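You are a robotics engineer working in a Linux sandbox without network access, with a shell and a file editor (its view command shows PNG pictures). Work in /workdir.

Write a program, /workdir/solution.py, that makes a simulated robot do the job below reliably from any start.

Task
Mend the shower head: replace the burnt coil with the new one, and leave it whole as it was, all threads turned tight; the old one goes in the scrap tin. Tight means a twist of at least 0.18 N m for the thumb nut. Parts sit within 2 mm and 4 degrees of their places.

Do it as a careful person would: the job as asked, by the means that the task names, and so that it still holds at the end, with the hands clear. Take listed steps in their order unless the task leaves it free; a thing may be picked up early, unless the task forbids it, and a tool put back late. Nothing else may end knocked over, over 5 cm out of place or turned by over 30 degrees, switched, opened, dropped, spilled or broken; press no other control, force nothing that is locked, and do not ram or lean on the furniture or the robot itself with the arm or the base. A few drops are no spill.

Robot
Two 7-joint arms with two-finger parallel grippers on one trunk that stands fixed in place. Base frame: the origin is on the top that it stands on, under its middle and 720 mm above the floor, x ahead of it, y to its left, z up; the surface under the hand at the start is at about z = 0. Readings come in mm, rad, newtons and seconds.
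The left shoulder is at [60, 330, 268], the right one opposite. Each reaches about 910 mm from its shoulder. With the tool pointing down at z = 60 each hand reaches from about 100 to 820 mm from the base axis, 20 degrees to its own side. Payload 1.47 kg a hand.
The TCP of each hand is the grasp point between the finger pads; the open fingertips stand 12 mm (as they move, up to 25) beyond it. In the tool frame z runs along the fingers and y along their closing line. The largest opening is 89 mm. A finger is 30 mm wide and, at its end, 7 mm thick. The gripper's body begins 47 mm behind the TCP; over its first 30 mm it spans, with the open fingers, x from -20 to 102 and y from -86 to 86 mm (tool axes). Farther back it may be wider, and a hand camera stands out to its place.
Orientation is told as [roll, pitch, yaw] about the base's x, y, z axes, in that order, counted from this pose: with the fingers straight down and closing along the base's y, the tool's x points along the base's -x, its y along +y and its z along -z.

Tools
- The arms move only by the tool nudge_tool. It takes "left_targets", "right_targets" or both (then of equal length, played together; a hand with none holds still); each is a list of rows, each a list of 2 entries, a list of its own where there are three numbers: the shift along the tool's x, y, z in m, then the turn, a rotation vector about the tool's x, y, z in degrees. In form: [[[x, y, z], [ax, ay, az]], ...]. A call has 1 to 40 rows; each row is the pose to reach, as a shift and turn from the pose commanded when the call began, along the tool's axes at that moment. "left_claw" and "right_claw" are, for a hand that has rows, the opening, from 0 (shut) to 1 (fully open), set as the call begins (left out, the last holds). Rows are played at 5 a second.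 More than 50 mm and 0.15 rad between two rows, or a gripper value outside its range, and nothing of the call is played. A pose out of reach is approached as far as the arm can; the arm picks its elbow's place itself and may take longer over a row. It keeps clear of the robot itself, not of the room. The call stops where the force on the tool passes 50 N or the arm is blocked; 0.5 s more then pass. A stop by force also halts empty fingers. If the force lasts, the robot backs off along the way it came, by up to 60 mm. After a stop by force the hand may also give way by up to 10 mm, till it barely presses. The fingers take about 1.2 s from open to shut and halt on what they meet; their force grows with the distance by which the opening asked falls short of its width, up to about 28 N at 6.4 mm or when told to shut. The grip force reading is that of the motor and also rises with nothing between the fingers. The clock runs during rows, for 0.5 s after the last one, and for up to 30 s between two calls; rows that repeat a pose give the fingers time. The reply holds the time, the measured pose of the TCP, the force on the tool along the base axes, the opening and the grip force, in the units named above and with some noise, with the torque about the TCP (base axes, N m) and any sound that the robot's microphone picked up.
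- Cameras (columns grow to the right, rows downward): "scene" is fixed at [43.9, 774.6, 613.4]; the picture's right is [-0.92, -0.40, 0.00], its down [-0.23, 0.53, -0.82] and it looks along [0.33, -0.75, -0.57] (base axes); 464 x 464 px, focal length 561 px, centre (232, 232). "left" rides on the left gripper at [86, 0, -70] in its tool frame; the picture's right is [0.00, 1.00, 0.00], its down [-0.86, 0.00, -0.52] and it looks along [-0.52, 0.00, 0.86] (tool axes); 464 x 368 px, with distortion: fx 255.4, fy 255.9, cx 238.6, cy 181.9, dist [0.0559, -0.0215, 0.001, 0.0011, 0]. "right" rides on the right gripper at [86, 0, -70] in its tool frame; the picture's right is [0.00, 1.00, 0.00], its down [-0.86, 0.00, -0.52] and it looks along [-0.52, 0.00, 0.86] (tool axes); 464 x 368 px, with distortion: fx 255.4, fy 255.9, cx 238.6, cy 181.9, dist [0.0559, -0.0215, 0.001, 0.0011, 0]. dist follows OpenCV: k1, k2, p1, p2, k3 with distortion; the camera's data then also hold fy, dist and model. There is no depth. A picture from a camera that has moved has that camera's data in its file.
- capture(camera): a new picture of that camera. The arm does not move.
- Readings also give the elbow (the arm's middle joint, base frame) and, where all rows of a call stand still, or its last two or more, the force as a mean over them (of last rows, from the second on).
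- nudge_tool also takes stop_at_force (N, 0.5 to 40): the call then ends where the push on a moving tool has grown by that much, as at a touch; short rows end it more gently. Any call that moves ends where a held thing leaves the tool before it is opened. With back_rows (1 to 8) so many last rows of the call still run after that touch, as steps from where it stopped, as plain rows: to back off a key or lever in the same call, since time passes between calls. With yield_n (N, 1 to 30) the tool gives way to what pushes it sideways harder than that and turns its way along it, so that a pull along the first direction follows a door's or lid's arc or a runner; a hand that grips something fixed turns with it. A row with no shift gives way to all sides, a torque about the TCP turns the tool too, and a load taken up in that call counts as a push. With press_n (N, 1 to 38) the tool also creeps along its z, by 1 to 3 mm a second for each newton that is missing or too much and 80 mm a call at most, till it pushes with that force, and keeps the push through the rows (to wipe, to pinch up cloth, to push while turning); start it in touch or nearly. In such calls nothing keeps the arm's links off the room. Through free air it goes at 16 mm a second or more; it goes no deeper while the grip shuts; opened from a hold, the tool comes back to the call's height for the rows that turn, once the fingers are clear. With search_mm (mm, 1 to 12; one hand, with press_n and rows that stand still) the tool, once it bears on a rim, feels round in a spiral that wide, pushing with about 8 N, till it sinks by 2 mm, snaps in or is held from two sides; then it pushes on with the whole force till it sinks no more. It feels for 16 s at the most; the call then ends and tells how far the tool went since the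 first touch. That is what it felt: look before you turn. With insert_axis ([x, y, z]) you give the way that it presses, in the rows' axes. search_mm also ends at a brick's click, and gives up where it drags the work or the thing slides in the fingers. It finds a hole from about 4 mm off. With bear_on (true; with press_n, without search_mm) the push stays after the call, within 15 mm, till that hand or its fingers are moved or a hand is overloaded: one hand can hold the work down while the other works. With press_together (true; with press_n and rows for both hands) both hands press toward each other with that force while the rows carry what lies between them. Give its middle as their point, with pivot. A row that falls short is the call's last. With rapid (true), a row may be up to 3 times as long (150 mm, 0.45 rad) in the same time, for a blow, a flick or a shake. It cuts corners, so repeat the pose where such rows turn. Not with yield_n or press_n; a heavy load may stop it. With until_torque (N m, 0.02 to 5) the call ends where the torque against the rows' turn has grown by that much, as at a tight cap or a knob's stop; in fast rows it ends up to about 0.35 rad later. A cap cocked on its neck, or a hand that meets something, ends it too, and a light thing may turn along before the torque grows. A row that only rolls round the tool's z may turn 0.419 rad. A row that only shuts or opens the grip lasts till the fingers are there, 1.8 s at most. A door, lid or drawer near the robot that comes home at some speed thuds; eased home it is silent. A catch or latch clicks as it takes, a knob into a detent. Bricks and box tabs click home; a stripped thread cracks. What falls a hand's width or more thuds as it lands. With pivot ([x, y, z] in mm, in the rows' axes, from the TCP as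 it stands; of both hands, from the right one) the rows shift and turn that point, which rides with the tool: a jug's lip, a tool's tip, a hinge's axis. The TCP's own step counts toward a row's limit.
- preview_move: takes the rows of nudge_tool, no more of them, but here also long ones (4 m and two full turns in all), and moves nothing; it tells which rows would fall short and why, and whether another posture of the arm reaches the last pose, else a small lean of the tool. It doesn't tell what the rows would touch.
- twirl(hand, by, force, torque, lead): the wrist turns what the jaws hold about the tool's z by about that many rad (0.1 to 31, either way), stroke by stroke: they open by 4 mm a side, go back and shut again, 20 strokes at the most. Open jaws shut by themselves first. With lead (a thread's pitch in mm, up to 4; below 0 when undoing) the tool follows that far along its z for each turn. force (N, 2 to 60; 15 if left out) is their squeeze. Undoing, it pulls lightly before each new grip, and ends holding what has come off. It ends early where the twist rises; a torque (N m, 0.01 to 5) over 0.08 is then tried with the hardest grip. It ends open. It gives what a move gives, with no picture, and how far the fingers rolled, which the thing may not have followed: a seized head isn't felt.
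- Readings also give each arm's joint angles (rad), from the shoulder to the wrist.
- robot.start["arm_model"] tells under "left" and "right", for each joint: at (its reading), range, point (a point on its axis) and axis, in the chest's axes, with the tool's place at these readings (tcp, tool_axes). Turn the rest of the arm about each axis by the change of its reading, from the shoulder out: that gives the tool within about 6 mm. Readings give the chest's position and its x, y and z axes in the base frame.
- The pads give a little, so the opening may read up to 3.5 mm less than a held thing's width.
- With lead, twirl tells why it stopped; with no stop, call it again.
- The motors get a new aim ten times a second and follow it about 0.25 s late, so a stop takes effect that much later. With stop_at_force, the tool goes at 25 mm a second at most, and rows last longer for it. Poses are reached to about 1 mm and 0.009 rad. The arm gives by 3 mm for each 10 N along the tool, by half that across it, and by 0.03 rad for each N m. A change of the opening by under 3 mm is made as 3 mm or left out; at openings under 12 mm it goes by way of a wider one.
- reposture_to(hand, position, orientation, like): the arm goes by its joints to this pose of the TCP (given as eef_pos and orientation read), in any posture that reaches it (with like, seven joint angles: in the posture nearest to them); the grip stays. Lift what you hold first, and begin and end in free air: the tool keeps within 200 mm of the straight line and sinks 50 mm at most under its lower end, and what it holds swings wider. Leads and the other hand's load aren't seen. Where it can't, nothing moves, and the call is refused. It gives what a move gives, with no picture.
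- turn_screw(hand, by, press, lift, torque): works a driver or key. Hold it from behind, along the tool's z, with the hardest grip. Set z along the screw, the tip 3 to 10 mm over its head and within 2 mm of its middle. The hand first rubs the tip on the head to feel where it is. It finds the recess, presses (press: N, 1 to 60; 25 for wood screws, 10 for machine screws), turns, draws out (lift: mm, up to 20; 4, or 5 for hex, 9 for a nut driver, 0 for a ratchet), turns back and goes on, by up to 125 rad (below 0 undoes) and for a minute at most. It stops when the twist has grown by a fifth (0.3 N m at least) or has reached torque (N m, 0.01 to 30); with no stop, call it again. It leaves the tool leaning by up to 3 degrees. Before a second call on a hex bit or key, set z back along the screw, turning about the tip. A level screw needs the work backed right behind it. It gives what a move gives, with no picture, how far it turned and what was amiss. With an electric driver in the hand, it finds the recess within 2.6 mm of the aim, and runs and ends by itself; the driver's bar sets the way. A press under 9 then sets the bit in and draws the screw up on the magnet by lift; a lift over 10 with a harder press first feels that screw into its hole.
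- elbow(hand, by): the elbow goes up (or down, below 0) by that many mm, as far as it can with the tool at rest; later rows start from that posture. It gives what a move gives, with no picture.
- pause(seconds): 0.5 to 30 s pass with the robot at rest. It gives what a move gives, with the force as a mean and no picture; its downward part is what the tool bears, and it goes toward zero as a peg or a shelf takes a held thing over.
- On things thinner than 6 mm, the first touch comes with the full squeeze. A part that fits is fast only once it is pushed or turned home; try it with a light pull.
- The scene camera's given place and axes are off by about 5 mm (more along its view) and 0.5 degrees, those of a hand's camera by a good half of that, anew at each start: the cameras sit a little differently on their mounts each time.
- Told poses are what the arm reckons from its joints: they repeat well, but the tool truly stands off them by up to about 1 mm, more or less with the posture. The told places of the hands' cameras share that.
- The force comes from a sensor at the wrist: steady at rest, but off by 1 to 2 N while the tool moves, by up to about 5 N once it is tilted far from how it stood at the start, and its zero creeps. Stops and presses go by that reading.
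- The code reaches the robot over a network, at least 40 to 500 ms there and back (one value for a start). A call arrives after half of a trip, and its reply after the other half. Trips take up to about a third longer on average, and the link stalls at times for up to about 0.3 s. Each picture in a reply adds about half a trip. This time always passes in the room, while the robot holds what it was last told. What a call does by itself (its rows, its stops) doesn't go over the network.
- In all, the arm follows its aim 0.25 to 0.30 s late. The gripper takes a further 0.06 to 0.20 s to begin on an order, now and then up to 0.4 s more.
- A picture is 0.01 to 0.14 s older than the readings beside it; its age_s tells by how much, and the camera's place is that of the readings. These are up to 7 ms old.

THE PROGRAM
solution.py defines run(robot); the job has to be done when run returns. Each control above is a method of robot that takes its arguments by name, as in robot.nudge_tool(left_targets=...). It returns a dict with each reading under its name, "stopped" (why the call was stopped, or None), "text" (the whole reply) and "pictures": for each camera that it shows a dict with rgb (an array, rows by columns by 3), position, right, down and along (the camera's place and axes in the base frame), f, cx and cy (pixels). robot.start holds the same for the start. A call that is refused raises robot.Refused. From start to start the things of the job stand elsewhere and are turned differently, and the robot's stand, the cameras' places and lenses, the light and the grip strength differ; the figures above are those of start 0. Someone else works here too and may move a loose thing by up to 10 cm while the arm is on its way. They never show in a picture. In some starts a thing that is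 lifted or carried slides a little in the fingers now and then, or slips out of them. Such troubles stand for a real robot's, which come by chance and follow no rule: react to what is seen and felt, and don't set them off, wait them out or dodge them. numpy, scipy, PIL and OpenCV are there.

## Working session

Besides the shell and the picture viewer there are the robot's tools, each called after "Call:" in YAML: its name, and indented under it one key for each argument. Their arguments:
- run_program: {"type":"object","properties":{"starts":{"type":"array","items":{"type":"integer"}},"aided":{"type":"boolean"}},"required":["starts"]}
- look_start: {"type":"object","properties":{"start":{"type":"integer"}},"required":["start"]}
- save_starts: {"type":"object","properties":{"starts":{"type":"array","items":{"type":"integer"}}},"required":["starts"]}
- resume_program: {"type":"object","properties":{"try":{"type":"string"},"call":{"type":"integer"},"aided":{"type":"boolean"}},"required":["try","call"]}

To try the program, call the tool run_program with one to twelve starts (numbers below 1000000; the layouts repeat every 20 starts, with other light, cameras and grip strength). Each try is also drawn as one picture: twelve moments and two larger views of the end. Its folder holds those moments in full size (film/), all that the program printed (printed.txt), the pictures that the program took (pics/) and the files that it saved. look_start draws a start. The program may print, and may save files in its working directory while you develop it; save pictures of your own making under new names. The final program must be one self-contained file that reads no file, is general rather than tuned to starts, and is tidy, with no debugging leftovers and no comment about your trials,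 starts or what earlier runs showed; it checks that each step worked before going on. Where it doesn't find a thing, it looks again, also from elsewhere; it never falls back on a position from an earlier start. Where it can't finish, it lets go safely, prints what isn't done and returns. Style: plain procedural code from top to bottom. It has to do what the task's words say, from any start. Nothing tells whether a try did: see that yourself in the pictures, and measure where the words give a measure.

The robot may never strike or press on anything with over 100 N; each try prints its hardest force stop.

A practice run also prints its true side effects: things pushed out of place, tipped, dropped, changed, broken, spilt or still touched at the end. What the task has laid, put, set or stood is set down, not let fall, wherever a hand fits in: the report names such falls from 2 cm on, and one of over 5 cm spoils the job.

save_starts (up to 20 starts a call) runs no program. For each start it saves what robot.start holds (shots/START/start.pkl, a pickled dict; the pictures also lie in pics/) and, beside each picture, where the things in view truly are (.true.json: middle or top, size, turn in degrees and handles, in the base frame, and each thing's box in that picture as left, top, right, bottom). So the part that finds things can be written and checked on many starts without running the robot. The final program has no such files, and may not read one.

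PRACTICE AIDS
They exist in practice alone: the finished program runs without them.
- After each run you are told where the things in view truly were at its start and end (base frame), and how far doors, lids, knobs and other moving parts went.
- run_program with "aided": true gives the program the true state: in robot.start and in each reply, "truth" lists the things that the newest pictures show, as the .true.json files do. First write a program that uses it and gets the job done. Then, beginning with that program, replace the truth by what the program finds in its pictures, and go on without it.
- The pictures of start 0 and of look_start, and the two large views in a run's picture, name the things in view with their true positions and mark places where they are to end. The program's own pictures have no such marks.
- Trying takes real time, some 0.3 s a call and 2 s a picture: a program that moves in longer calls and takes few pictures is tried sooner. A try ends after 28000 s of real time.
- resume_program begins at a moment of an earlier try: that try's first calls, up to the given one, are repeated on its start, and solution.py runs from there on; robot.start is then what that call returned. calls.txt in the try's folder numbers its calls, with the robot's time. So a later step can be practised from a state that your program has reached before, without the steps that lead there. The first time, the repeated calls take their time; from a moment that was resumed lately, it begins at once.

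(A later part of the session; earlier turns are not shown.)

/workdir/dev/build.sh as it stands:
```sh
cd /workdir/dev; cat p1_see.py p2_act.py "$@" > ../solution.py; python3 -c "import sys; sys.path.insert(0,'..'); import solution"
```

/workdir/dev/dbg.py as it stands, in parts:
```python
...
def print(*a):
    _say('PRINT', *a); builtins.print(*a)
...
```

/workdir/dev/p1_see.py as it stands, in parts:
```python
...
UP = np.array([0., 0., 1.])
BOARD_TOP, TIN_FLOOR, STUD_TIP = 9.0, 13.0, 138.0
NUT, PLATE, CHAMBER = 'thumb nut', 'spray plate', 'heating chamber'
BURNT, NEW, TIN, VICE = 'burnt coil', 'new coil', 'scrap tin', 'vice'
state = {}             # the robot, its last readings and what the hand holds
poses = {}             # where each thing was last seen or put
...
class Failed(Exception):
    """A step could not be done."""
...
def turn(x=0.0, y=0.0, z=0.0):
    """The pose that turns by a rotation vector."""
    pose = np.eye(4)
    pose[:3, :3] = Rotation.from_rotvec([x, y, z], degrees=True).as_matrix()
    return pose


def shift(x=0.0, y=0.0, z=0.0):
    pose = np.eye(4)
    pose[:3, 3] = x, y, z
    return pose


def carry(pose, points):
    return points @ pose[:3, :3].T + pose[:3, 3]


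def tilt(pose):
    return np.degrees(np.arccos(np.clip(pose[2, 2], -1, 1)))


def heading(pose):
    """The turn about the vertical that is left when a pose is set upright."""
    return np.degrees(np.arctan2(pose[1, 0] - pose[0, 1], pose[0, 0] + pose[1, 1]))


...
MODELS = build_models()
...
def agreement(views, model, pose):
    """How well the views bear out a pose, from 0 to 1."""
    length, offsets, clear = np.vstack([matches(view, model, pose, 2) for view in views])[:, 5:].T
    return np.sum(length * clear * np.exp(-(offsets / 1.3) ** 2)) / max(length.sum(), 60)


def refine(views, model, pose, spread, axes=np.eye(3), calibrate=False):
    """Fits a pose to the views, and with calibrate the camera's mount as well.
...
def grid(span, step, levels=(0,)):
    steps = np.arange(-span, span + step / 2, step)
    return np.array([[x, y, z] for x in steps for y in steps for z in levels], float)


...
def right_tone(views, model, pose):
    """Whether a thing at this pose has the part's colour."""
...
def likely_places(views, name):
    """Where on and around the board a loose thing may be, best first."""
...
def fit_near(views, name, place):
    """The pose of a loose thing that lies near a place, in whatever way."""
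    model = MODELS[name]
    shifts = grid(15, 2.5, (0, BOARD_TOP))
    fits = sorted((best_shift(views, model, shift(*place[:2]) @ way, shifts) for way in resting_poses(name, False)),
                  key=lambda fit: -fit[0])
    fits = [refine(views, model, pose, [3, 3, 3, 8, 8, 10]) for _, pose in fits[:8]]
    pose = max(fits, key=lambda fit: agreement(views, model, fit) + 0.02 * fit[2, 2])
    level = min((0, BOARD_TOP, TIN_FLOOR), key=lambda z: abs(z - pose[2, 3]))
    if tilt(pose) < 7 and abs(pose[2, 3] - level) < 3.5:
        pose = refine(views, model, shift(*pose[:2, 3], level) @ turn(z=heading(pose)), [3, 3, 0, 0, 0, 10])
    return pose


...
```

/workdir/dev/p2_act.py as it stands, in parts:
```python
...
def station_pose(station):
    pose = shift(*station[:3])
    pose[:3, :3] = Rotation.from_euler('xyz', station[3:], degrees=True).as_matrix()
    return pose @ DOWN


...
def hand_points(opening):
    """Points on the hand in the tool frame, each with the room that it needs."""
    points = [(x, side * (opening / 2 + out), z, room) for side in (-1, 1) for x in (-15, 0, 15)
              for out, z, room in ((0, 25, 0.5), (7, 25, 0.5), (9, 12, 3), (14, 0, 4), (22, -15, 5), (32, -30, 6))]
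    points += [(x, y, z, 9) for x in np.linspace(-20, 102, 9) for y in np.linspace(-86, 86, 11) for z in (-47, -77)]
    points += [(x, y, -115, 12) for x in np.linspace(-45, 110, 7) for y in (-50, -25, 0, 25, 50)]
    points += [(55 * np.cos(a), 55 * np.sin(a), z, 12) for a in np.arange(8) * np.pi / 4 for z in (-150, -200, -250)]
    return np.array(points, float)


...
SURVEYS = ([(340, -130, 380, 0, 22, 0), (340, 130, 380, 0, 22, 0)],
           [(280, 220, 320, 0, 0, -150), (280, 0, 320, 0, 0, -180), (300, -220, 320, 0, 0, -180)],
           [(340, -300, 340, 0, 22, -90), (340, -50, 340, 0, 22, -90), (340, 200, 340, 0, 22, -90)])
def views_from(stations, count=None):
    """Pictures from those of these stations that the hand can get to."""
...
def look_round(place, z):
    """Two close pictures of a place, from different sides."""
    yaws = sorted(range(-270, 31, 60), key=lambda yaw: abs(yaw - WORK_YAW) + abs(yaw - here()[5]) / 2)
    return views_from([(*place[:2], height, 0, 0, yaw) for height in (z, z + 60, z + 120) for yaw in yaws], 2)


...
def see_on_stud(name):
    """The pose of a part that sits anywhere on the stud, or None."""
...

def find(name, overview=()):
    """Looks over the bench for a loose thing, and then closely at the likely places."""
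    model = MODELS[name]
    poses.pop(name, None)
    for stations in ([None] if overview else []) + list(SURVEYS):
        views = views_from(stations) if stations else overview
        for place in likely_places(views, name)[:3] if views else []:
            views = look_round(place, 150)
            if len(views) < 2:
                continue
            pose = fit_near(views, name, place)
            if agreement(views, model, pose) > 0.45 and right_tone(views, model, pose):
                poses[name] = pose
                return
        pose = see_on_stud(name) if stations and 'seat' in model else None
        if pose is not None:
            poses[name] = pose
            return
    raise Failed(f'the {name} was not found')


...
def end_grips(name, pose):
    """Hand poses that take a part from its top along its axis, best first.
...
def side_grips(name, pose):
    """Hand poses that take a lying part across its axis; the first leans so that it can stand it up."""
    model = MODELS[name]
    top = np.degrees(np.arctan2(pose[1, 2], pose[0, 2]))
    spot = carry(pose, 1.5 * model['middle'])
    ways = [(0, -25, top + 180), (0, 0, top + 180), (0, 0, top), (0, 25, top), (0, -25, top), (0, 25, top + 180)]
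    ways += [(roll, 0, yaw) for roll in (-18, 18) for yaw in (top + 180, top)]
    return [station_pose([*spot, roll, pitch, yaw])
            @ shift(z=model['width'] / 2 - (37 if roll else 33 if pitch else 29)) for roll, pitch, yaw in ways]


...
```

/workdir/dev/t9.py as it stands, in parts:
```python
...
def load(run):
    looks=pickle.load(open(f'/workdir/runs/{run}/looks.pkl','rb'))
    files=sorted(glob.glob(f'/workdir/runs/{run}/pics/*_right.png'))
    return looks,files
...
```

```bash
cd /workdir/dev && sed -n 480,700p p2_act.py; echo ------; cat dbg.py; echo -----; cat slip.py; echo ----; cat res.py; cat e1.py; cat t9.py; cat fk.py
```

```text
# ---------------------------------------------------------------- work on the stud

def wind_back(way):
    """Sets the open jaws round the nut, true on the stud's axis, with the wrist ready to turn this way."""
    grip = seat_of(NUT) @ shift(z=MODELS[NUT]['hold'])
    rise = np.clip(here()[2] - grip[2, 3], 1 + way, 7)      # the hand follows the lead even where the nut lags
    station = np.r_[grip[:3, 3] + rise * UP, 0, 0, middle_yaw(grip) + 90 * way]
    if gripping(NUT):
        set_jaws(jaw_opening(NUT))
    move_freely(station)
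    settle(station_pose(station))


def twirl(way, **options):
    """Turns the nut on (1) or off (-1) by two turns. Returns why it stopped sooner, if it did."""
    state['held'] = None
    state['reply'] = state['robot'].twirl(hand='right', by=12.5 * way, force=28, lead=1.25 * way, **options)
    return state['reply']['stopped'] or ''


def unscrew():
    for _ in range(10):
        wind_back(-1)
        if 'come off' in twirl(-1):
            return
    raise Mishap('the thumb nut did not come off')


def tighten():
    """Turns the nut on till two spells in a row end at the full twist. Returns whether they did."""
    tight = 0
    for _ in range(12):
        tight = tight + 1 if 'torque asked' in twirl(1, torque=0.3) else 0
        if tight == 2:
            return True
        wind_back(1)
    return False


def take_off_stud(name):
    model = MODELS[name]
    if name == NUT:
        unscrew()
    state['held'] = name
    clear = shift(z=STUD_TIP - model['entry'] + 12)
    if model.get('keyed'):
        move_freely(here() + [0, 0, 16, 0, 0, 0], 2)
    move_freely(here() - [0, 0, height_over(clear), 0, 0, 0], 8)


def seat_poses(name):
    """The part's place in the head: as it was turned before, then the other turns that fit."""
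    seat = seat_of(name)
    if MODELS[name].get('keyed'):
        return sorted([seat, seat @ turn(z=180)], key=lambda seat: abs(station_of(hand_for(seat))[5] - WORK_YAW))
    return ([] if name == NUT else [seat]) + upright_at(seat[:3, 3], (-90, -135, -45))


def confirm_seated(name):
    """Looks at a part that was put in the head; it has to sit at its place."""
    pose = see_on_stud(name)
    if pose is None:
        del poses[name]
        raise Mishap(f'the {name} is not seen in the head')
    if pose[2, 3] > MODELS[name]['seat'] + 3:
        poses[name] = pose
        raise Mishap(f'the {name} sits too high')


def sink(seat):
    """Lowers the held part along the stud till it rests. A rub feels like a touch, but gives way to a push."""
    for _ in range(6):
        touch = lower_to(seat, 3) if height_over(seat) > 2 else 0
        if touch > 2:
            press(6)
        if touch <= 2 or height_over(seat) > touch - 1.5:
            return


def slide_onto_stud():
    """Slides the held part down the stud till it rests. Returns its place in the head."""
    name = state['held']
    tip = STUD_TIP - MODELS[name]['entry'] - MODELS[name]['seat']
    seat = bring(seat_poses(name), tip + 15)
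    settle(shift(z=tip + 5) @ hand_for(seat))
    if lower_to(shift(z=tip) @ seat, 9) > -6:
        press(8, search_mm=5)
        if height_over(seat) > tip - 4:
            raise Mishap(f'the {name} did not find the stud')
    sink(seat)
    return seat


def refit():
    """Puts the held chamber or plate back."""
    name, seat = state['held'], slide_onto_stud()
    if height_over(seat) > 2.5:
        raise Mishap(f'the {name} did not go all the way down')
    settle(shift(z=height_over(seat)) @ hand_for(seat))
    let_go(seat[2, 3])
    confirm_seated(name)


def plug_in():
    """Puts the held coil on its pins, turning it till they enter, and pushes it home."""
    state['snapped'] = False
    seat = slide_onto_stud()
    for spin in (0, 5, -5, 10, -10):
        if 3.5 < height_over(seat) < 10:
            check_grip()
            settle(shift(z=9) @ hand_for(seat @ turn(z=spin)))
            sink(seat)
    if height_over(seat) > 3.5:
        raise Mishap('the new coil did not find its pins')
    press(22)
    let_go(seat[2, 3])
    if not state['snapped']:      # the fingertips can push harder than the pads can hold
        set_jaws(18)
        move_up(seat[2, 3] + 36 + 25 - 3 - here()[2], 3, stop_at_force=4)
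        press(38)
        move_freely(here() + [0, 0, 50, 0, 0, 0], 20)
    if not state['snapped']:
        raise Mishap('the new coil did not snap home')
    confirm_seated(NEW)


def screw_on():
    """Starts the held nut on the stud and turns it tight."""
    seat = bring(seat_poses(NUT), STUD_TIP - MODELS[NUT]['seat'] + 15)
    top = shift(z=STUD_TIP - MODELS[NUT]['seat']) @ seat
    settle(shift(z=4) @ hand_for(top))
    lower_to(top, 4)
    poses[NUT] = seat
    tight = tighten()
    move_freely(here() + [0, 0, 35, 0, 0, 0], 20)
    confirm_seated(NUT)
    if not tight:
        raise Mishap('the thumb nut did not come tight')


def scrap():
    """Sets the held coil down in the tin."""
    floor = poses[TIN][:3, 3] + (TIN_FLOOR - BOARD_TOP) * UP
    target = bring(upright_at(floor, sorted(range(-240, 41, 20), key=lambda yaw: abs(yaw - here()[5]))), 50)
    view = look()
    view['fingers'].append(block(-22, 22, -22, 22, -5, 45))
    if follow([view], TIN, poses[TIN]) is None:
        del poses[TIN]
        raise Mishap('the scrap tin is not where it was')
    set_down(target)


def recover():
    """Frees the hand after a mishap: what it still holds is set down, and it backs away."""
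    if state['held']:
        if distances(carry(hand() @ state['grip'], UP[None]), [state['held']])[0] < 60:
            move_up(60, 8)
        check_grip()
        park()
    else:
        set_jaws(max(reading('opening'), 55))
        move_up(max(0, 130 - here()[2], 40), 20)


def handle(name, deliver):
    """Picks a part up and delivers it; after a mishap it looks again and starts anew."""
    for attempt in range(7):
        try:
            if attempt:
                recover()
            if deliver is scrap and TIN not in poses:
                find(TIN)
            pick_up(name)
            deliver()
            return
        except Mishap as mishap:
            print(f'trying again: {mishap}')
    raise Failed(f'the {name} could not be put in its place')


# ---------------------------------------------------------------- the job

def get_ready():
    """Moves the left hand aside and finds everything; a new coil that lies or leans is stood up."""
    left = state['reply']
    start = np.r_[left['left_eef_pos'], np.degrees(left['left_orientation'])]
    aside = between(start, np.array([320., 500., 400., 0., 0., 0.]), 40, 7.5)
    state['reply'] = state['robot'].nudge_tool(left_targets=rows_from(station_pose(start), aside))
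    overview = find_head()
    find(TIN, overview)
    find(NEW, overview)
    if tilt(poses[NEW]) > 10:
        handle(NEW, park)


def run(robot):
    state.update(robot=robot, reply=robot.start, held=None, snapped=False, taken=[])
    state['camera_to_tool'] = inv(camera_pose(robot.start['pictures']['right'])) @ hand()
    steps = [('find the things', get_ready),
             ('take the thumb nut off', handle, NUT, park),
             ('take the spray plate off', handle, PLATE, park),
             ('take the heating chamber off', handle, CHAMBER, park),
             ('put the burnt coil in the tin', handle, BURNT, scrap),
             ('plug the new coil in', handle, NEW, plug_in),
             ('put the heating chamber back', handle, CHAMBER, refit),
             ('put the spray plate back', handle, PLATE, refit),
             ('screw the thumb nut tight', handle, NUT, screw_on)]
    try:
        while steps:
            _, action, *arguments = steps[0]
            action(*arguments)
            steps.pop(0)
        print('The shower head is mended.')
    except (Failed, Mishap, robot.Refused) as trouble:
        print(f'Stopped: {trouble}. Not done: {"; ".join(step[0] for step in steps)}.')
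    try:
        if state['held']:
            recover()
        move_up(max(0, 300 - here()[2]))
    except (Failed, Mishap, robot.Refused) as trouble:
        print(f'The hand could not be cleared: {trouble}.')
------


# ================= development logging
import functools, json, pickle
np.set_printoptions(precision=1, suppress=True, linewidth=200)
LOG = dict(lines=[], depth=0, calls=0, looks=[], joints=[], truth={})
def _fmt(v):
    if isinstance(v, np.ndarray) and v.shape == (4, 4):
        return f'<{v[:3,3]} h{heading(v):.1f} t{tilt(v):.1f}>'
    if isinstance(v, (float, np.floating)): return f'{v:.2f}'
    if isinstance(v, tuple): return '(' + ','.join(_fmt(x) for x in v) + ')'
    if isinstance(v, list): return f'[{len(v)}]'
    if isinstance(v, dict): return '{}'
    if callable(v): return v.__name__
    return str(v)[:110]
def _say(*a):
    LOG['lines'].append(f"{LOG['calls']:3d} {state['reply']['clock']:6.1f} " + ' ' * LOG['depth'] + ' '.join(str(x) for x in a))
import builtins
def print(*a):
    _say('PRINT', *a); builtins.print(*a)
def _wrap(name, before=False):
    f = globals()[name]
    @functools.wraps(f)
    def g(*a, **k):
        if before: _say('>', name, *map(_fmt, a))
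        LOG['depth'] += 1
        try: r = f(*a, **k)
        finally: LOG['depth'] -= 1
        if not before or r is not None: _say(name, *map(_fmt, a if not before else ()), '=', _fmt(r))
        if name == 'handle': pickle.dump(dict(poses=poses, mount=mount, state={k: v for k, v in state.items() if k not in ('robot', 'reply')}), open(f"state_{LOG['calls']}.pkl", 'wb'))
        if name in ('grasp',): pickle.dump(dict(poses=poses, mount=mount, state={k: v for k, v in state.items() if k not in ('robot', 'reply')}), open(f"state_{LOG['calls']}.pkl", 'wb'))
        return r
    globals()[name] = g
for _n in ('find', 'find_head', 'handle', 'grasp', 'park', 'take_off_stud', 'slide_onto_stud', 'recover', 'scrap', 'plug_in', 'screw_on', 'refit', 'bring'):
    _wrap(_n, True)
for _n in ('lower_to', 'see_on_stud', 'fit_near', 'twirl', 'calibrate_on_head'):
    _wrap(_n)
_follow = follow
def follow(views, name, pose):
    r = _follow(views, name, pose)
    t = LOG['truth'].get(name)
    _say('follow', name, _fmt(r), 'agr', _fmt(agreement(views[-1:], MODELS[name], pose if r is None else r)), '' if r is None else f'd {(r-pose)[:3,3]}', t or '')
    return r
_fih = fit_in_hand
def fit_in_hand(view, name, grip):
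    r = _fih(view, name, grip)
    d = r[0] @ inv(grip); m = carry(grip, MODELS[name]['middle'])
    _say('inhand', name, 'mid', m, 'd', carry(d, m) - m, 'rot', Rotation.from_matrix(d[:3, :3]).as_rotvec(degrees=True), 'score', _fmt(r[1]), 'op', reading('opening'), 'est', carry(view['tool'] @ r[0], MODELS[name]['middle']), LOG['truth'].get(name) or '')
    return r
class _Robot:
    def __init__(self, robot): self._r = robot; self.start = robot.start; self.Refused = robot.Refused
    def __getattr__(self, n):
        f = getattr(self._r, n)
        def g(**k):
            r = f(**k); LOG['calls'] += 1
            if n == 'capture':
                LOG['truth'] = {t['name']: (t['centre'], t['yaw'], t['tilt']) for t in r.get('truth', []) if 'centre' in t and 'yaw' in t}
                LOG['looks'].append((LOG['calls'], float(reading('opening')), mount.copy(), LOG['truth']))
            elif n == 'preview_move':
                if 'fall short' in r['text']: _say('preview', r['text'][:150].replace('\n', ' '))
            else:
                ex = [l for l in r['text'].split('\n') if not l.startswith(('left_', 'right_', 'chest', 'clock', 'right joints', 'left joints', 'stopped', 'strokes', 'stops so far')) and l.strip()]
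                j = np.degrees(r['right_joint angles']); LOG['joints'].append((LOG['calls'], *r['right_eef_pos'], *np.degrees(r['right_orientation']), *j))
                if ex or r['stopped'] or 'press_n' in k or n == 'twirl':
                    _say('.', n[:5], {a: b for a, b in k.items() if 'targets' not in a and a not in ('insert_axis', 'hand', 'lead', 'force')}, r['right_eef_pos'], 'F', r['right_ft_force'], 'op', r['right_opening'], ('touch' if 'as much as was asked' in (r['stopped'] or '') else (r['stopped'] or '')[:90]), [e[:170] for e in ex] or '')
            return r
        return g
_run = run
def run(robot):
    try: _run(_Robot(robot))
    finally:
        pickle.dump(LOG['looks'], open('looks.pkl', 'wb'))
        np.savetxt('joints.txt', LOG['joints'], fmt='%5.0f')
        open('log.txt', 'w').write('\n'.join(LOG['lines']))
        print('END clock', state['reply']['clock'], 'calls', LOG['calls'])
-----


# ================= practice only: let go of the carried part at a random row
_nudge = nudge
RNG = {}
def nudge(rows, **options):
    if 'g' not in RNG: RNG['g'] = np.random.default_rng(int(abs(state['robot'].start['right_eef_pos'][0] * 10) + abs(state['robot'].start['left_eef_pos'][2] * 1000))); RNG['n'] = 0
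    moving = state['held'] and 'press_n' not in options and 'right_claw' not in options and len(rows) > 1
    if moving and RNG['n'] < MAXDROPS and (hand() @ state['grip'])[2, 3] > 20:
        for k in range(1, len(rows)):
            step = norm(np.subtract(rows[k][0], rows[k - 1][0])) * 1000
            if RNG['g'].random() < step / PER_MM:
                name = state['held']; RNG['n'] += 1
                start = hand()
                if _nudge(rows[:k], **options): return state['reply']['stopped']
                rest = [station_of(start @ shift(*np.multiply(r[0], 1000)) @ turn(*r[1]), here()[5]) for r in rows[k:k + 2]]
                _say('INJECT', name, _fmt(hand() @ state['grip']))
                state['reply'] = state['robot'].nudge_tool(right_targets=rows_from(hand(), rest), right_claw=(reading('opening') + 6) / 89, stop_at_force=10) if 'stop_at_force' in options else state['robot'].nudge_tool(right_targets=rows_from(hand(), rest), right_claw=(reading('opening') + 6) / 89)
                state['reply'] = state['robot'].nudge_tool(right_targets=[STILL] * 5)
                state['held'] = None
                raise Mishap(f'the {name} slipped out of the fingers (injected)')
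    return _nudge(rows, **options)
MAXDROPS, PER_MM = 4, 900
_fit_near = fit_near
def fit_near(views, name, place):
    r = _fit_near(views, name, place); _say('   truth', name, LOG['truth'].get(name), 'mid', carry(r, MODELS[name]['middle']), 'agr', _fmt(agreement(views, MODELS[name], r)), right_tone(views, MODELS[name], r)); return r
----

def resume(path):
    d = pickle.load(open(path, 'rb'))
    state.update(snapped=False, taken=[]); poses.update(d['poses']); mount[:] = d['mount']; state.update(d['state'])
def show(tag):
    builtins.print(tag, state['reply']['clock'], reading('eef_pos'), np.degrees(reading('orientation')), 'F', reading('ft_force'), 'T', reading('ft_torque')*100, 'op', reading('opening'), [l for l in state['reply']['text'].split('\n') if 'heard' in l], state['reply']['stopped'])
def _run(robot):
    state.update(robot=robot, reply=robot.start)
    body(robot)
def body(robot):
    import glob
    resume('/workdir/runs/022_start20/state_%d.pkl' % 141)
    pose = poses[NEW]
    travel(pose @ shift(z=39.5 + 60) @ turn(z=-90 + 32 + 0) @ DOWN, 54)
    def truth():
        look(); return LOG['truth'].get(NEW)
    for off in (0, 5, 10, 14, 18, 22, 27, 32, 36, 45, 54, 63, 72, 81, 90, 100, 108):
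        (x, y, z), yaw, _ = truth()
        station = np.array([x, y, 9 + 39.5, 0, 0, yaw - 90 + off - (0 if yaw - 90 + off < 10 else 360)])
        while station[5] < -250: station[5] += 180
        move_freely(np.r_[station[:2], max(here()[2], 48.5), station[3:]])
        move_freely(station, 10)
        settle(station_pose(station))
        set_jaws(0)
        nudge([STILL] * 5)
        t = truth()
        builtins.print('off', off, 'before', yaw, 'hand', round(here()[5], 1), 'after', t, 'op', reading('opening'), 'rel', round((here()[5] + 90 - t[1]) % 180, 1))
        set_jaws(54)
import sys; sys.path.insert(0,'/workdir')
import solution as S, data, pickle, glob, numpy as np
data.S=S
from data import *
def load(run):
    looks=pickle.load(open(f'/workdir/runs/{run}/looks.pkl','rb'))
    files=sorted(glob.glob(f'/workdir/runs/{run}/pics/*_right.png'))
    return looks,files
def setstate(run,call):
    fs=sorted(glob.glob(f'/workdir/runs/{run}/state_*.pkl'),key=lambda f:int(f.split('_')[-1][:-4]))
    f=[f for f in fs if int(f.split('_')[-1][:-4])<=call][-1]
    d=pickle.load(open(f,'rb')); S.poses.clear(); S.poses.update(d['poses']); S.mount[:]=d['mount']; S.state.update(d['state'])
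if __name__=='__main__':
  ims=[]
  for run in ('017_start0','017_start12'):
    looks,files=load(run); print(len(looks),len(files),files[-1],looks[-1][0])
    for l in looks[-22:]: print(l[0],{k:v for k,v in l[3].items() if k in(S.PLATE,S.CHAMBER,S.NEW)})
    setstate(run,999)
    views=[view_png(f,l[1]) for f,l in zip(files[-2:],looks[-2:])]
    m=S.MODELS[S.NUT]; p=S.poses[S.VICE]@S.shift(z=129)
    print(S.agreement(views,m,p),S.right_tone(views,m,p))
    ims+=[overlay(v,[(m,p)]) for v in views]
  sheet(ims,'o.png',4)
import pickle, numpy as np
from scipy.spatial.transform import Rotation as R
np.set_printoptions(precision=0,suppress=True,linewidth=170)
m=pickle.load(open('/workdir/shots/0/start.pkl','rb'))['arm_model']['right']
def fk(q):
    P=np.array(m['point']+[m['tcp']],float); A=np.array(m['axis'],float)
    for i in range(7):
        r=R.from_rotvec(A[i]*(np.radians(q[i])-m['at'][i]))
        P[i+1:]=r.apply(P[i+1:]-P[i])+P[i]
        if i<6: A[i+1:]=r.apply(A[i+1:])
    return P+[0,0,268]
if __name__=='__main__':
    for q in [(43,46,22,135,12,-68,-17),(31,28,23,152,-4,-64,-12),(-8,53,69,157,-147,91,138),(-44,68,93,138,-72,76,3)]:
        print(q); print(fk(q)[[3,4,6,7]])
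    import glob
    for f in sorted(glob.glob('/workdir/runs/02[124]_*/joints.txt')):
        J=np.loadtxt(f); J=J[J[:,5]>50]
        if len(J):
            j=J[J[:,3].argmin()]; print(f[14:26],j[1:7],j[7:],*fk(j[7:])[[3,4,6]])
```

```bash
cd /workdir/dev && cp p1_see.py p1_see_v24.py && cp p2_act.py p2_act_v24.py && python3 - <<'EOF'
import re
def sub(path, old, new, count=1):
    s = open(path).read()
    assert s.count(old) == count, (path, old, s.count(old))
    open(path, 'w').write(s.replace(old, new))

# ---- seeing
sub('p1_see.py', '''def fit_near(views, name, place):
    """The pose of a loose thing that lies near a place, in whatever way."""
    model = MODELS[name]
    shifts = grid(15, 2.5, (0, BOARD_TOP))
''', '''def fit_near(views, name, place, span=15, levels=(0, BOARD_TOP)):
    """The pose of a loose thing that lies near a place, in whatever way. None if the views don't show it."""
    model = MODELS[name]
    shifts = grid(span, 2.5, levels)
''')
sub('p1_see.py', '''        pose = refine(views, model, shift(*pose[:2, 3], level) @ turn(z=heading(pose)), [3, 3, 0, 0, 0, 10])
    return pose
''', '''        pose = refine(views, model, shift(*pose[:2, 3], level) @ turn(z=heading(pose)), [3, 3, 0, 0, 0, 10])
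    return pose if agreement(views, model, pose) > 0.45 and right_tone(views, model, pose) else None
''')
sub('p2_act.py', '''def find(name, overview=()):
    """Looks over the bench for a loose thing, and then closely at the likely places."""
    model = MODELS[name]
    poses.pop(name, None)
    for stations in ([None] if overview else []) + list(SURVEYS):
        views = views_from(stations) if stations else overview
        for place in likely_places(views, name)[:3] if views else []:
            views = look_round(place, 150)
            if len(views) < 2:
                continue
            pose = fit_near(views, name, place)
            if agreement(views, model, pose) > 0.45 and right_tone(views, model, pose):
                poses[name] = pose
                return
        pose = see_on_stud(name) if stations and 'seat' in model else None
        if pose is not None:
            poses[name] = pose
            return
    raise Failed(f'the {name} was not found')
''', '''def see_on_bench(name, overview):
    """Looks closely where the overview suggests a loose thing. Returns its pose, or None."""
    for place in likely_places(overview, name)[:3] if overview else []:
        views = look_round(place, 150)
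        pose = fit_near(views, name, place) if len(views) == 2 else None
        if pose is not None:
            return pose
    return None


def see_on_head(name):
    """The pose of a part that has fallen onto or into the head, or None."""
    views = look_round(poses[VICE][:2, 3], 190)
    return fit_near(views, name, poses[VICE][:3, 3], 45, range(59, 117, 4)) if len(views) == 2 else None


def find(name, overview=()):
    """Looks for a loose thing till it is found: on the bench from several sides, on the stud and on the head."""
    poses.pop(name, None)
    pose = see_on_bench(name, overview)
    for stations in SURVEYS:
        if pose is None:
            pose = see_on_bench(name, views_from(stations))
        if pose is None and name != TIN:
            pose = see_on_stud(name)
    if pose is None and name != TIN:
        pose = see_on_head(name)
    if pose is None:
        raise Failed(f'the {name} was not found')
    poses[name] = pose
''')

# ---- clearance
sub('p2_act.py', "for side in (-1, 1) for x in (-15, 0, 15)\n", "for side in (-1, 1) for x in range(-15, 16, 5)\n")

# ---- grips
sub('p2_act.py', '''    spot = carry(pose, 1.5 * model['middle'])
    ways = [(0, -25, top + 180), (0, 0, top + 180), (0, 0, top), (0, 25, top), (0, -25, top), (0, 25, top + 180)]
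    ways += [(roll, 0, yaw) for roll in (-18, 18) for yaw in (top + 180, top)]
    return [station_pose([*spot, roll, pitch, yaw])
            @ shift(z=model['width'] / 2 - (37 if roll else 33 if pitch else 29)) for roll, pitch, yaw in ways]
''', '''    spot = carry(pose, UP * max(1.5 * model['middle'][2], 22))
    ways = [(0, -25, top + 180), (0, 0, top + 180), (0, 0, top), (0, 25, top), (0, -25, top), (0, 25, top + 180)]
    ways += [(roll, 0, yaw) for roll in (-18, 18) for yaw in (top + 180, top)]
    return [station_pose([*spot, roll, pitch, yaw])
            @ shift(z=model['width'] / 2 - (37 if roll else 33 if pitch else 29)) for roll, pitch, yaw in ways]


def grips_on(name, pose):
    """The hand poses that can take a part as it stands, leans or lies, best first."""
    middle = carry(pose, MODELS[name]['middle'])
    grips = end_grips(name, pose) if tilt(pose) < 50 else []
    if name != PLATE and tilt(pose) > 135:      # on its head: from low at the side, so as to lay it down
        grips += [station_pose([*middle + 8 * UP, 0, 65, yaw]) @ shift(z=-8) for yaw in STANDING_YAWS]
    elif name != PLATE and tilt(pose) > 10:
        grips += side_grips(name, pose)
    if name not in (PLATE, NUT) and 50 < tilt(pose) < 130:      # hemmed in at its sides: by its two ends
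        grips += [pose @ shift(*MODELS[name]['middle']) @ turn(z=spin) @ turn(x=side) @ shift(z=-depth)
                  for depth in (16, 27) for spin in range(0, 360, 15) for side in (-90, 90)]
    return [grip for grip in grips if tilt(grip) > 110 and not any(
        norm((grip - other)[:3, 3]) < 8 and norm((grip - other)[:3, :3]) < 0.4 for other in state['blocked'])]
''')
EOF
grep -n "def grasp" -A32 p2_act.py | head -5; cat data.py | head -60
```

```text
353:def grasp(name):
354-    """Closes the jaws on a part, watching on the way down that it is still there."""
355-    pose, opening = poses[name], jaw_opening(name)
356-    if tilt(pose) > 135:
357-        raise Failed(f'the {name} stands on its head')
import pickle, glob, numpy as np, cv2, json, time
import p1_see as S
np.set_printoptions(precision=2,suppress=True,linewidth=170)
def logs():
    out={}
    for f in sorted(glob.glob('/workdir/runs/01[12]_start*/log.pkl')):
        s=int(f.split('start')[1].split('/')[0]); out[s]=pickle.load(open(f,'rb'))
    return dict(sorted(out.items()))
def truth(e):
    return {t['name']:t for t in e['truth'] if 'centre' in t}
def sheet(ims,out,cols,scale=1.0,labels=None):
    o=[]
    for i,im in enumerate(ims):
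        im=np.ascontiguousarray(im)
        if im.ndim==2: im=np.dstack([im]*3)
        im=np.clip(im,0,255).astype(np.uint8)
        if scale!=1: im=cv2.resize(im,None,fx=scale,fy=scale,interpolation=cv2.INTER_CUBIC)
        im=im.copy()
        if labels: cv2.putText(im,str(labels[i]),(3,13),0,0.45,(255,0,0),1)
        o.append(im)
    h=max(i.shape[0] for i in o); w=max(i.shape[1] for i in o)
    o=[cv2.copyMakeBorder(i,0,h-i.shape[0],0,w-i.shape[1],0) for i in o]
    while len(o)%cols: o.append(np.zeros_like(o[0]))
    cv2.imwrite(out,np.vstack([np.hstack(o[i:i+cols]) for i in range(0,len(o),cols)])[...,::-1])
def view_of(e):
    T=np.eye(4); T[:3,:3]=e['pose'][3]; T[:3,3]=e['pose'][0]
    return S.prepare(e['pic'],T,e['opening'])
def view_png(f, opening=89):
    j=json.load(open(f[:-4]+'.json')); j['rgb']=cv2.imread(f)[...,::-1]
    A=np.array([j['right'],j['down'],j['along']])
    C=np.array([[0,1,0],[-0.8572,0,-0.515],[-0.515,0,0.8572]])
    u,_,v=np.linalg.svd(A.T@C); T=np.eye(4); T[:3,:3]=u@v
    T[:3,3]=np.array(j['position'])-T[:3,:3]@[86,0,-70]
    return S.prepare(j,T,opening)
def overlay(view, items, size=300):
    px=[S.outline(view,m,p)[1] for m,p in items]
    allp=np.vstack(px)
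    centre=(allp.min(0)+allp.max(0))/2 if len(allp) else np.array([232,184.])
    half=np.ptp(allp,axis=0).max()/2+14 if len(allp) else 180; scale=size/half/2
    M=np.array([[scale,0,-(centre[0]-half)*scale],[0,scale,-(centre[1]-half)*scale]],float)
    im=np.clip(cv2.warpAffine(view['rgb'],M,(size,size),flags=cv2.INTER_CUBIC),0,255).astype(np.uint8)
    for p,c in zip(px,[(255,0,0),(0,255,0),(0,255,255),(255,0,255)]*3):
        for q in p@M[:,:2].T+M[:,2]: cv2.circle(im,(int(q[0]*16),int(q[1]*16)),14,c,-1,cv2.LINE_AA,4)
    return im
```

```bash
cd /workdir/runs && grep -n "INJECT\|PRINT\|> grasp\|bring\|preview\|fit_near" 024_start76/log.txt | cut -c1-200 | sed -n 1,70p
```

```text
5: 28   40.0  fit_near [2] scrap tin [213.7 222.7  18.5] = <[213.  223.6   9. ] h170.7 t0.0>
8: 34   50.7  fit_near [2] new coil [164.4 106.4  22.5] = <[166.8 106.7   9. ] h131.6 t0.0>
11: 34   50.7  > grasp thumb nut
27: 67  283.0   > bring [3441] 25
29: 76  296.8   bring = <[342.9 -72.5   9. ] h0.1 t0.0>
34: 81  304.0  > grasp spray plate
42: 93  320.7   > bring [375] 25
44:100  328.6   bring = <[230.5  19.2   9. ] h-0.3 t0.0>
49:105  335.8  > grasp heating chamber
57:115  350.5   > bring [783] 25
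58:118  353.5    INJECT heating chamber <[ 276.5 -211.8  160.4] h-0.7 t0.4>
59:120  356.6  PRINT trying again: the heating chamber slipped out of the fingers (injected)
62:134  380.3   fit_near [2] heating chamber [ 369.3 -377.9   31.5] = <[ 358.9 -358.3   25.4] h-57.5 t88.3>
64:134  380.3  > grasp heating chamber
71:145  395.8   > bring [13] 25
72:150  407.1    INJECT heating chamber <[356.6 177.5 132.9] h87.4 t89.8>
73:152  410.7  PRINT trying again: the heating chamber slipped out of the fingers (injected)
76:167  437.0   fit_near [2] heating chamber [359.7 207.1  31.5] = <[361.5 183.5  35. ] h100.2 t89.8>
78:167  437.0  > grasp heating chamber
79:168  437.0   preview right hand would fall short: row 3, 4 (row 3: the arm is stretched; short by 13.0 mm and 0.192 rad; another posture of the arm reaches the last pose)
86:179  453.1   > bring [13] 25
88:186  459.7   bring = <[355.9 141.7  36. ] h92.4 t89.8>
92:191  466.9  > grasp heating chamber
100:203  482.9   > bring [13] 25
102:208  489.7   bring = <[356.  203.7   9. ] h26.1 t0.0>
106:213  497.3  > grasp heating chamber
113:224  513.9   > bring [783] 25
114:227  518.2    INJECT heating chamber <[354.8 -61.3  82.1] h28.2 t0.5>
115:229  521.4  PRINT trying again: the heating chamber slipped out of the fingers (injected)
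118:243  542.2   fit_near [2] heating chamber [389.1 -47.9  31.5] = <[366.7 -57.   35.7] h19.1 t89.3>
120:243  542.2  > grasp heating chamber
127:256  559.9   > bring [13] 25
129:262  573.0   bring = <[355.9 141.7  36.2] h90.9 t90.1>
133:267  580.9  > grasp heating chamber
134:268  580.9   preview right hand would fall short: row 6, 7 (row 6: the arm is stretched; short by 9.0 mm and 0.646 rad; another posture of the arm reaches the last pose)
141:283  604.4   > bring [13] 25
143:289  609.6   bring = <[355.9 141.7  36. ] h91.6 t89.8>
147:294  616.9  > grasp heating chamber
155:305  631.7   > bring [13] 25
157:314  643.2   bring = <[355.9 167.7   9. ] h56.2 t0.0>
162:316  646.0  PRINT trying again: something is in the way under the heating chamber
167:318  648.4    > bring [3] 25
169:320  650.9  PRINT trying again: stopped in row 4 (right hand): the arm was blocked; the commanded pose is now the measured one
173:321  650.9    > bring [3] 25
174:321  650.9 PRINT Stopped: the hand cannot bring the heating chamber to its place. Not done: take the heating chamber off; put the burnt coil in the tin; plug the new coil in; put the heating chamb
178:322  650.9   > bring [3] 25
179:322  650.9 PRINT The hand could not be cleared: the hand cannot bring the heating chamber to its place.
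```

```bash
cd /workdir/runs && awk '$1>=140 && $1<=215' 024_start76/joints.txt | head -60; for f in 02[124]_*/joints.txt; do awk -v f=$f 'BEGIN{m=999}{if($13<m){m=$13;c=$1}}END{if(m<45)print f,m,c}' $f; done
```

```text
  140   379  -388    33    -0   -23   -56    32    -5   -43   162   -78    20   -62
  142   379  -387    33    -1   -24   -55    33    -5   -43   162   -77    21   -62
  143   379  -387    33    -1   -24   -55    33    -5   -43   162   -77    21   -62
  145   379  -387    58    -1   -23   -55    33   -14   -41   163   -70    28   -70
  147   378  -387   211    -1   -23   -55    35   -45   -29   156   -48    64   -91
  148   361    68   212    -1   -23   142    47     8    -5   111    26    66    69
  149   357   214   212    -1   -24    90    65    16    -7   106    22    39   133
  150   356   213   139    -1   -24    90    64    22    -5   110    27    29   128
  151   356   213    67    -1   -23    90    62    30    -1   111    32    21   123
  152   356   213    67    -1   -23    90    62    30    -1   111    32    21   123
  153   356   213    67    -1   -23    90    62    30    -1   111    32    21   123
  154   356   213   130    -1   -23    90    64    23    -5   111    27    28   128
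  156   347     9   278    -0     4  -109    46    -9     3   119     2    66   -23
  157   340  -130   381     0    22     0    56   -10   -25   100     8   107  -147
  160   340   130   378    -0    22    -0    60    31   -18    51    26   114  -129
  163   360   208   151     0     0   -90    85    36   -32    85    20    64   -41
  166   359   207   151     0     0   -30    76    34   -20    85    12    63   -97
  170   356   222   122    -0     0   -82    82    39   -28    83    20    62   -48
  172   356   222    77     0    -0   -81    83    43   -28    85    22    57   -50
  174   355   222    38     0    -0   -81    82    47   -26    86    23    53   -50
  176   355   222    38     0     0   -81    82    46   -26    87    24    52   -50
  177   355   222    38     0     0   -81    81    46   -26    87    23    52   -51
  179   356   222    63     0     0   -81    82    44   -26    86    22    55   -50
  181   355   180    62    -0     0   -90    85    38   -30    98    24    51   -46
  183   357   182    64     0     0   -90    85    38   -31    97    24    50   -45
  184   356   180    63     0     0   -90    85    38   -31    98    24    50   -45
  185   356   180    63     0     0   -90    85    38   -31    98    24    50   -45
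  186   356   181    63     0     0   -89    85    38   -30    98    24    50   -46
  187   356   181    47     0     0   -89    85    40   -29    98    25    49   -46
  188   356   181    38     0     0   -89    84    41   -29    98    25    48   -46
  189   356   181    38     0     0   -89    84    41   -29    98    25    48   -46
  190   356   181    92     0     0   -89    85    35   -30    97    21    54   -44
  193   355   216   116    -0   -24   -89    74    68   -28    32    13   104   -32
  195   354   200    78    -0   -25   -89    78    62   -28    51    12    93   -34
  197   355   183    41     0   -25   -89    81    61   -30    61    14    85   -35
  199   355   184    41     0   -25   -90    81    61   -30    61    14    85   -34
  200   355   183    42    -0   -25   -89    81    61   -30    60    14    86   -35
  201   355   183    42    -0   -25   -89    81    61   -30    60    14    86   -35
  203   355   183    67    -0   -25   -89    80    59   -30    59    13    89   -35
  205   355   184    87    -0   -25   -89    80    58   -30    58    12    91   -35
  206   350   200    87     1    65  -155   103    52   -22   110    78   -43   -17
  207   350   201    75     1    65  -155   103    54   -21   109    77   -43   -15
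  209   350   202    59     1    65  -155   102    56   -21   109    76   -43   -13
  210   350   202    52     1    65  -155   102    58   -21   108    76   -43   -12
  211   350   202    52     1    65  -155   102    58   -21   108    76   -43   -12
  212   350   201   106     1    65  -155   103    49   -21   111    80   -42   -20
  215   355   204   147     1     0   -94    93    38   -42    87    27    65   -41
021_start1/joints.txt 29 376
021_start10/joints.txt 25 297
021_start11/joints.txt 28 417
021_start13/joints.txt 24 315
021_start14/joints.txt 27 152
021_start16/joints.txt 27 263
021_start2/joints.txt 23 50
021_start3/joints.txt 27 298
021_start4/joints.txt 27 279
021_start5/joints.txt 27 252
021_start8/joints.txt 30 344
021_start9/joints.txt 26 243
022_start20/joints.txt 29 246
022_start26/joints.txt 27 245
022_start27/joints.txt 27 156
022_start32/joints.txt 29 277
022_start33/joints.txt 24 271
022_start35/joints.txt 27 260
022_start37/joints.txt 29 72
022_start38/joints.txt 30 244
022_start39/joints.txt 27 275
022_start42/joints.txt 24 44
022_start50/joints.txt 25 55
022_start51/joints.txt 30 65
024_start60/joints.txt 30 70
024_start61/joints.txt 30 68
024_start63/joints.txt -15 85
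024_start66/joints.txt 29 64
024_start67/joints.txt 30 75
024_start68/joints.txt 29 296
024_start69/joints.txt 29 65
024_start72/joints.txt 30 194
024_start73/joints.txt 25 70
024_start76/joints.txt -68 316
024_start78/joints.txt 31 69
```

```bash
cd /workdir/dev && python3 fk.py 2>&1 | tail -32; python3 - <<'EOF'
import pickle, numpy as np
m=pickle.load(open('/workdir/shots/0/start.pkl','rb'))['arm_model']['right']
np.set_printoptions(precision=1,suppress=True)
T=np.array(m['tool_axes']); 
for p,a in zip(m['point'],m['axis']): print(T@(np.array(p)-m['tcp']), T@np.array(a))
print(np.degrees(m['range']))
EOF
grep -h "vice\|calibrate" ../runs/024_start76/log.txt | head -3
```

```text
(43, 46, 22, 135, 12, -68, -17)
[[ 225. -149.  437.]
 [ 191.  -29.  108.]
 [ 280.   52.  137.]
 [ 362.  162.   78.]]
(31, 28, 23, 152, -4, -64, -12)
[[ 204. -220.  504.]
 [ 211. -111.  170.]
 [ 283.  -16.  201.]
 [ 351.  103.  143.]]
(-8, 53, 69, 157, -147, 91, 138)
[[ 310. -316.  429.]
 [ 155. -100.  199.]
 [ 190.  -26.  107.]
 [ 311.   36.   45.]]
(-44, 68, 93, 138, -72, 76, 3)
[[ 291. -480.  380.]
 [ 351. -140.  318.]
 [ 347.  -64.  221.]
 [ 345.  -65.   71.]]
021_start10/ [ 337.   -3.   45.    4.   65. -155.] [ -20.   62.   70.  160. -153.   96.  129.] [ 328. -375.  390.] [ 173. -129.  194.] [214. -51. 107.]
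021_start2/j [ 313.   35.   44.   -1.   64. -155.] [  -8.   51.   70.  156. -143.   88.  139.] [ 304. -314.  439.] [159. -95. 206.] [193. -23. 111.]
022_start42/ [ 310.   35.   43.   -1.   65. -154.] [  -8.   53.   69.  157. -147.   91.  138.] [ 310. -316.  429.] [ 155. -100.  199.] [190. -26. 107.]
022_start50/ [ 362.  -15.   43.   -0.   64. -156.] [ -25.   51.   69.  160. -155.   82.  135.] [ 298. -387.  438.] [ 204. -147.  199.] [239. -72. 108.]
024_start76/ [ 350.  202.   52.    1.   65. -155.] [102.  58. -21. 108.  76. -43. -12.] [ 21. -58. 382.] [114. 111.  88.] [229. 146. 114.]
[ 314.1 -215.   159.9] [ 0. -0. -1.]
[ 314.1 -215.   159.9] [0.8 0.6 0. ]
[ 361.7 -283.4 -121. ] [ 0.2 -0.2 -1. ]
[ 322.1 -252.2 -135.4] [ 0.6  0.8 -0.1]
[  59.1  -47.8 -246.8] [-0.8  0.6 -0.1]
[  59.1  -47.8 -246.8] [0.6 0.8 0. ]
[   0.    -0.1 -149.8] [-0. -0.  1.]
[[-175.  175.]
 [-116.  118.]
 [-175.  175.]
 [  -3.  181.]
 [-175.  175.]
 [ -95.  178.]
 [-175.  175.]]
 22   25.2  calibrate_on_head [5] <[ 221.2 -153.8   77.9] h0.0 t0.0> = <[ 224.9 -159.9   77.9] h-0.0 t0.0>
```

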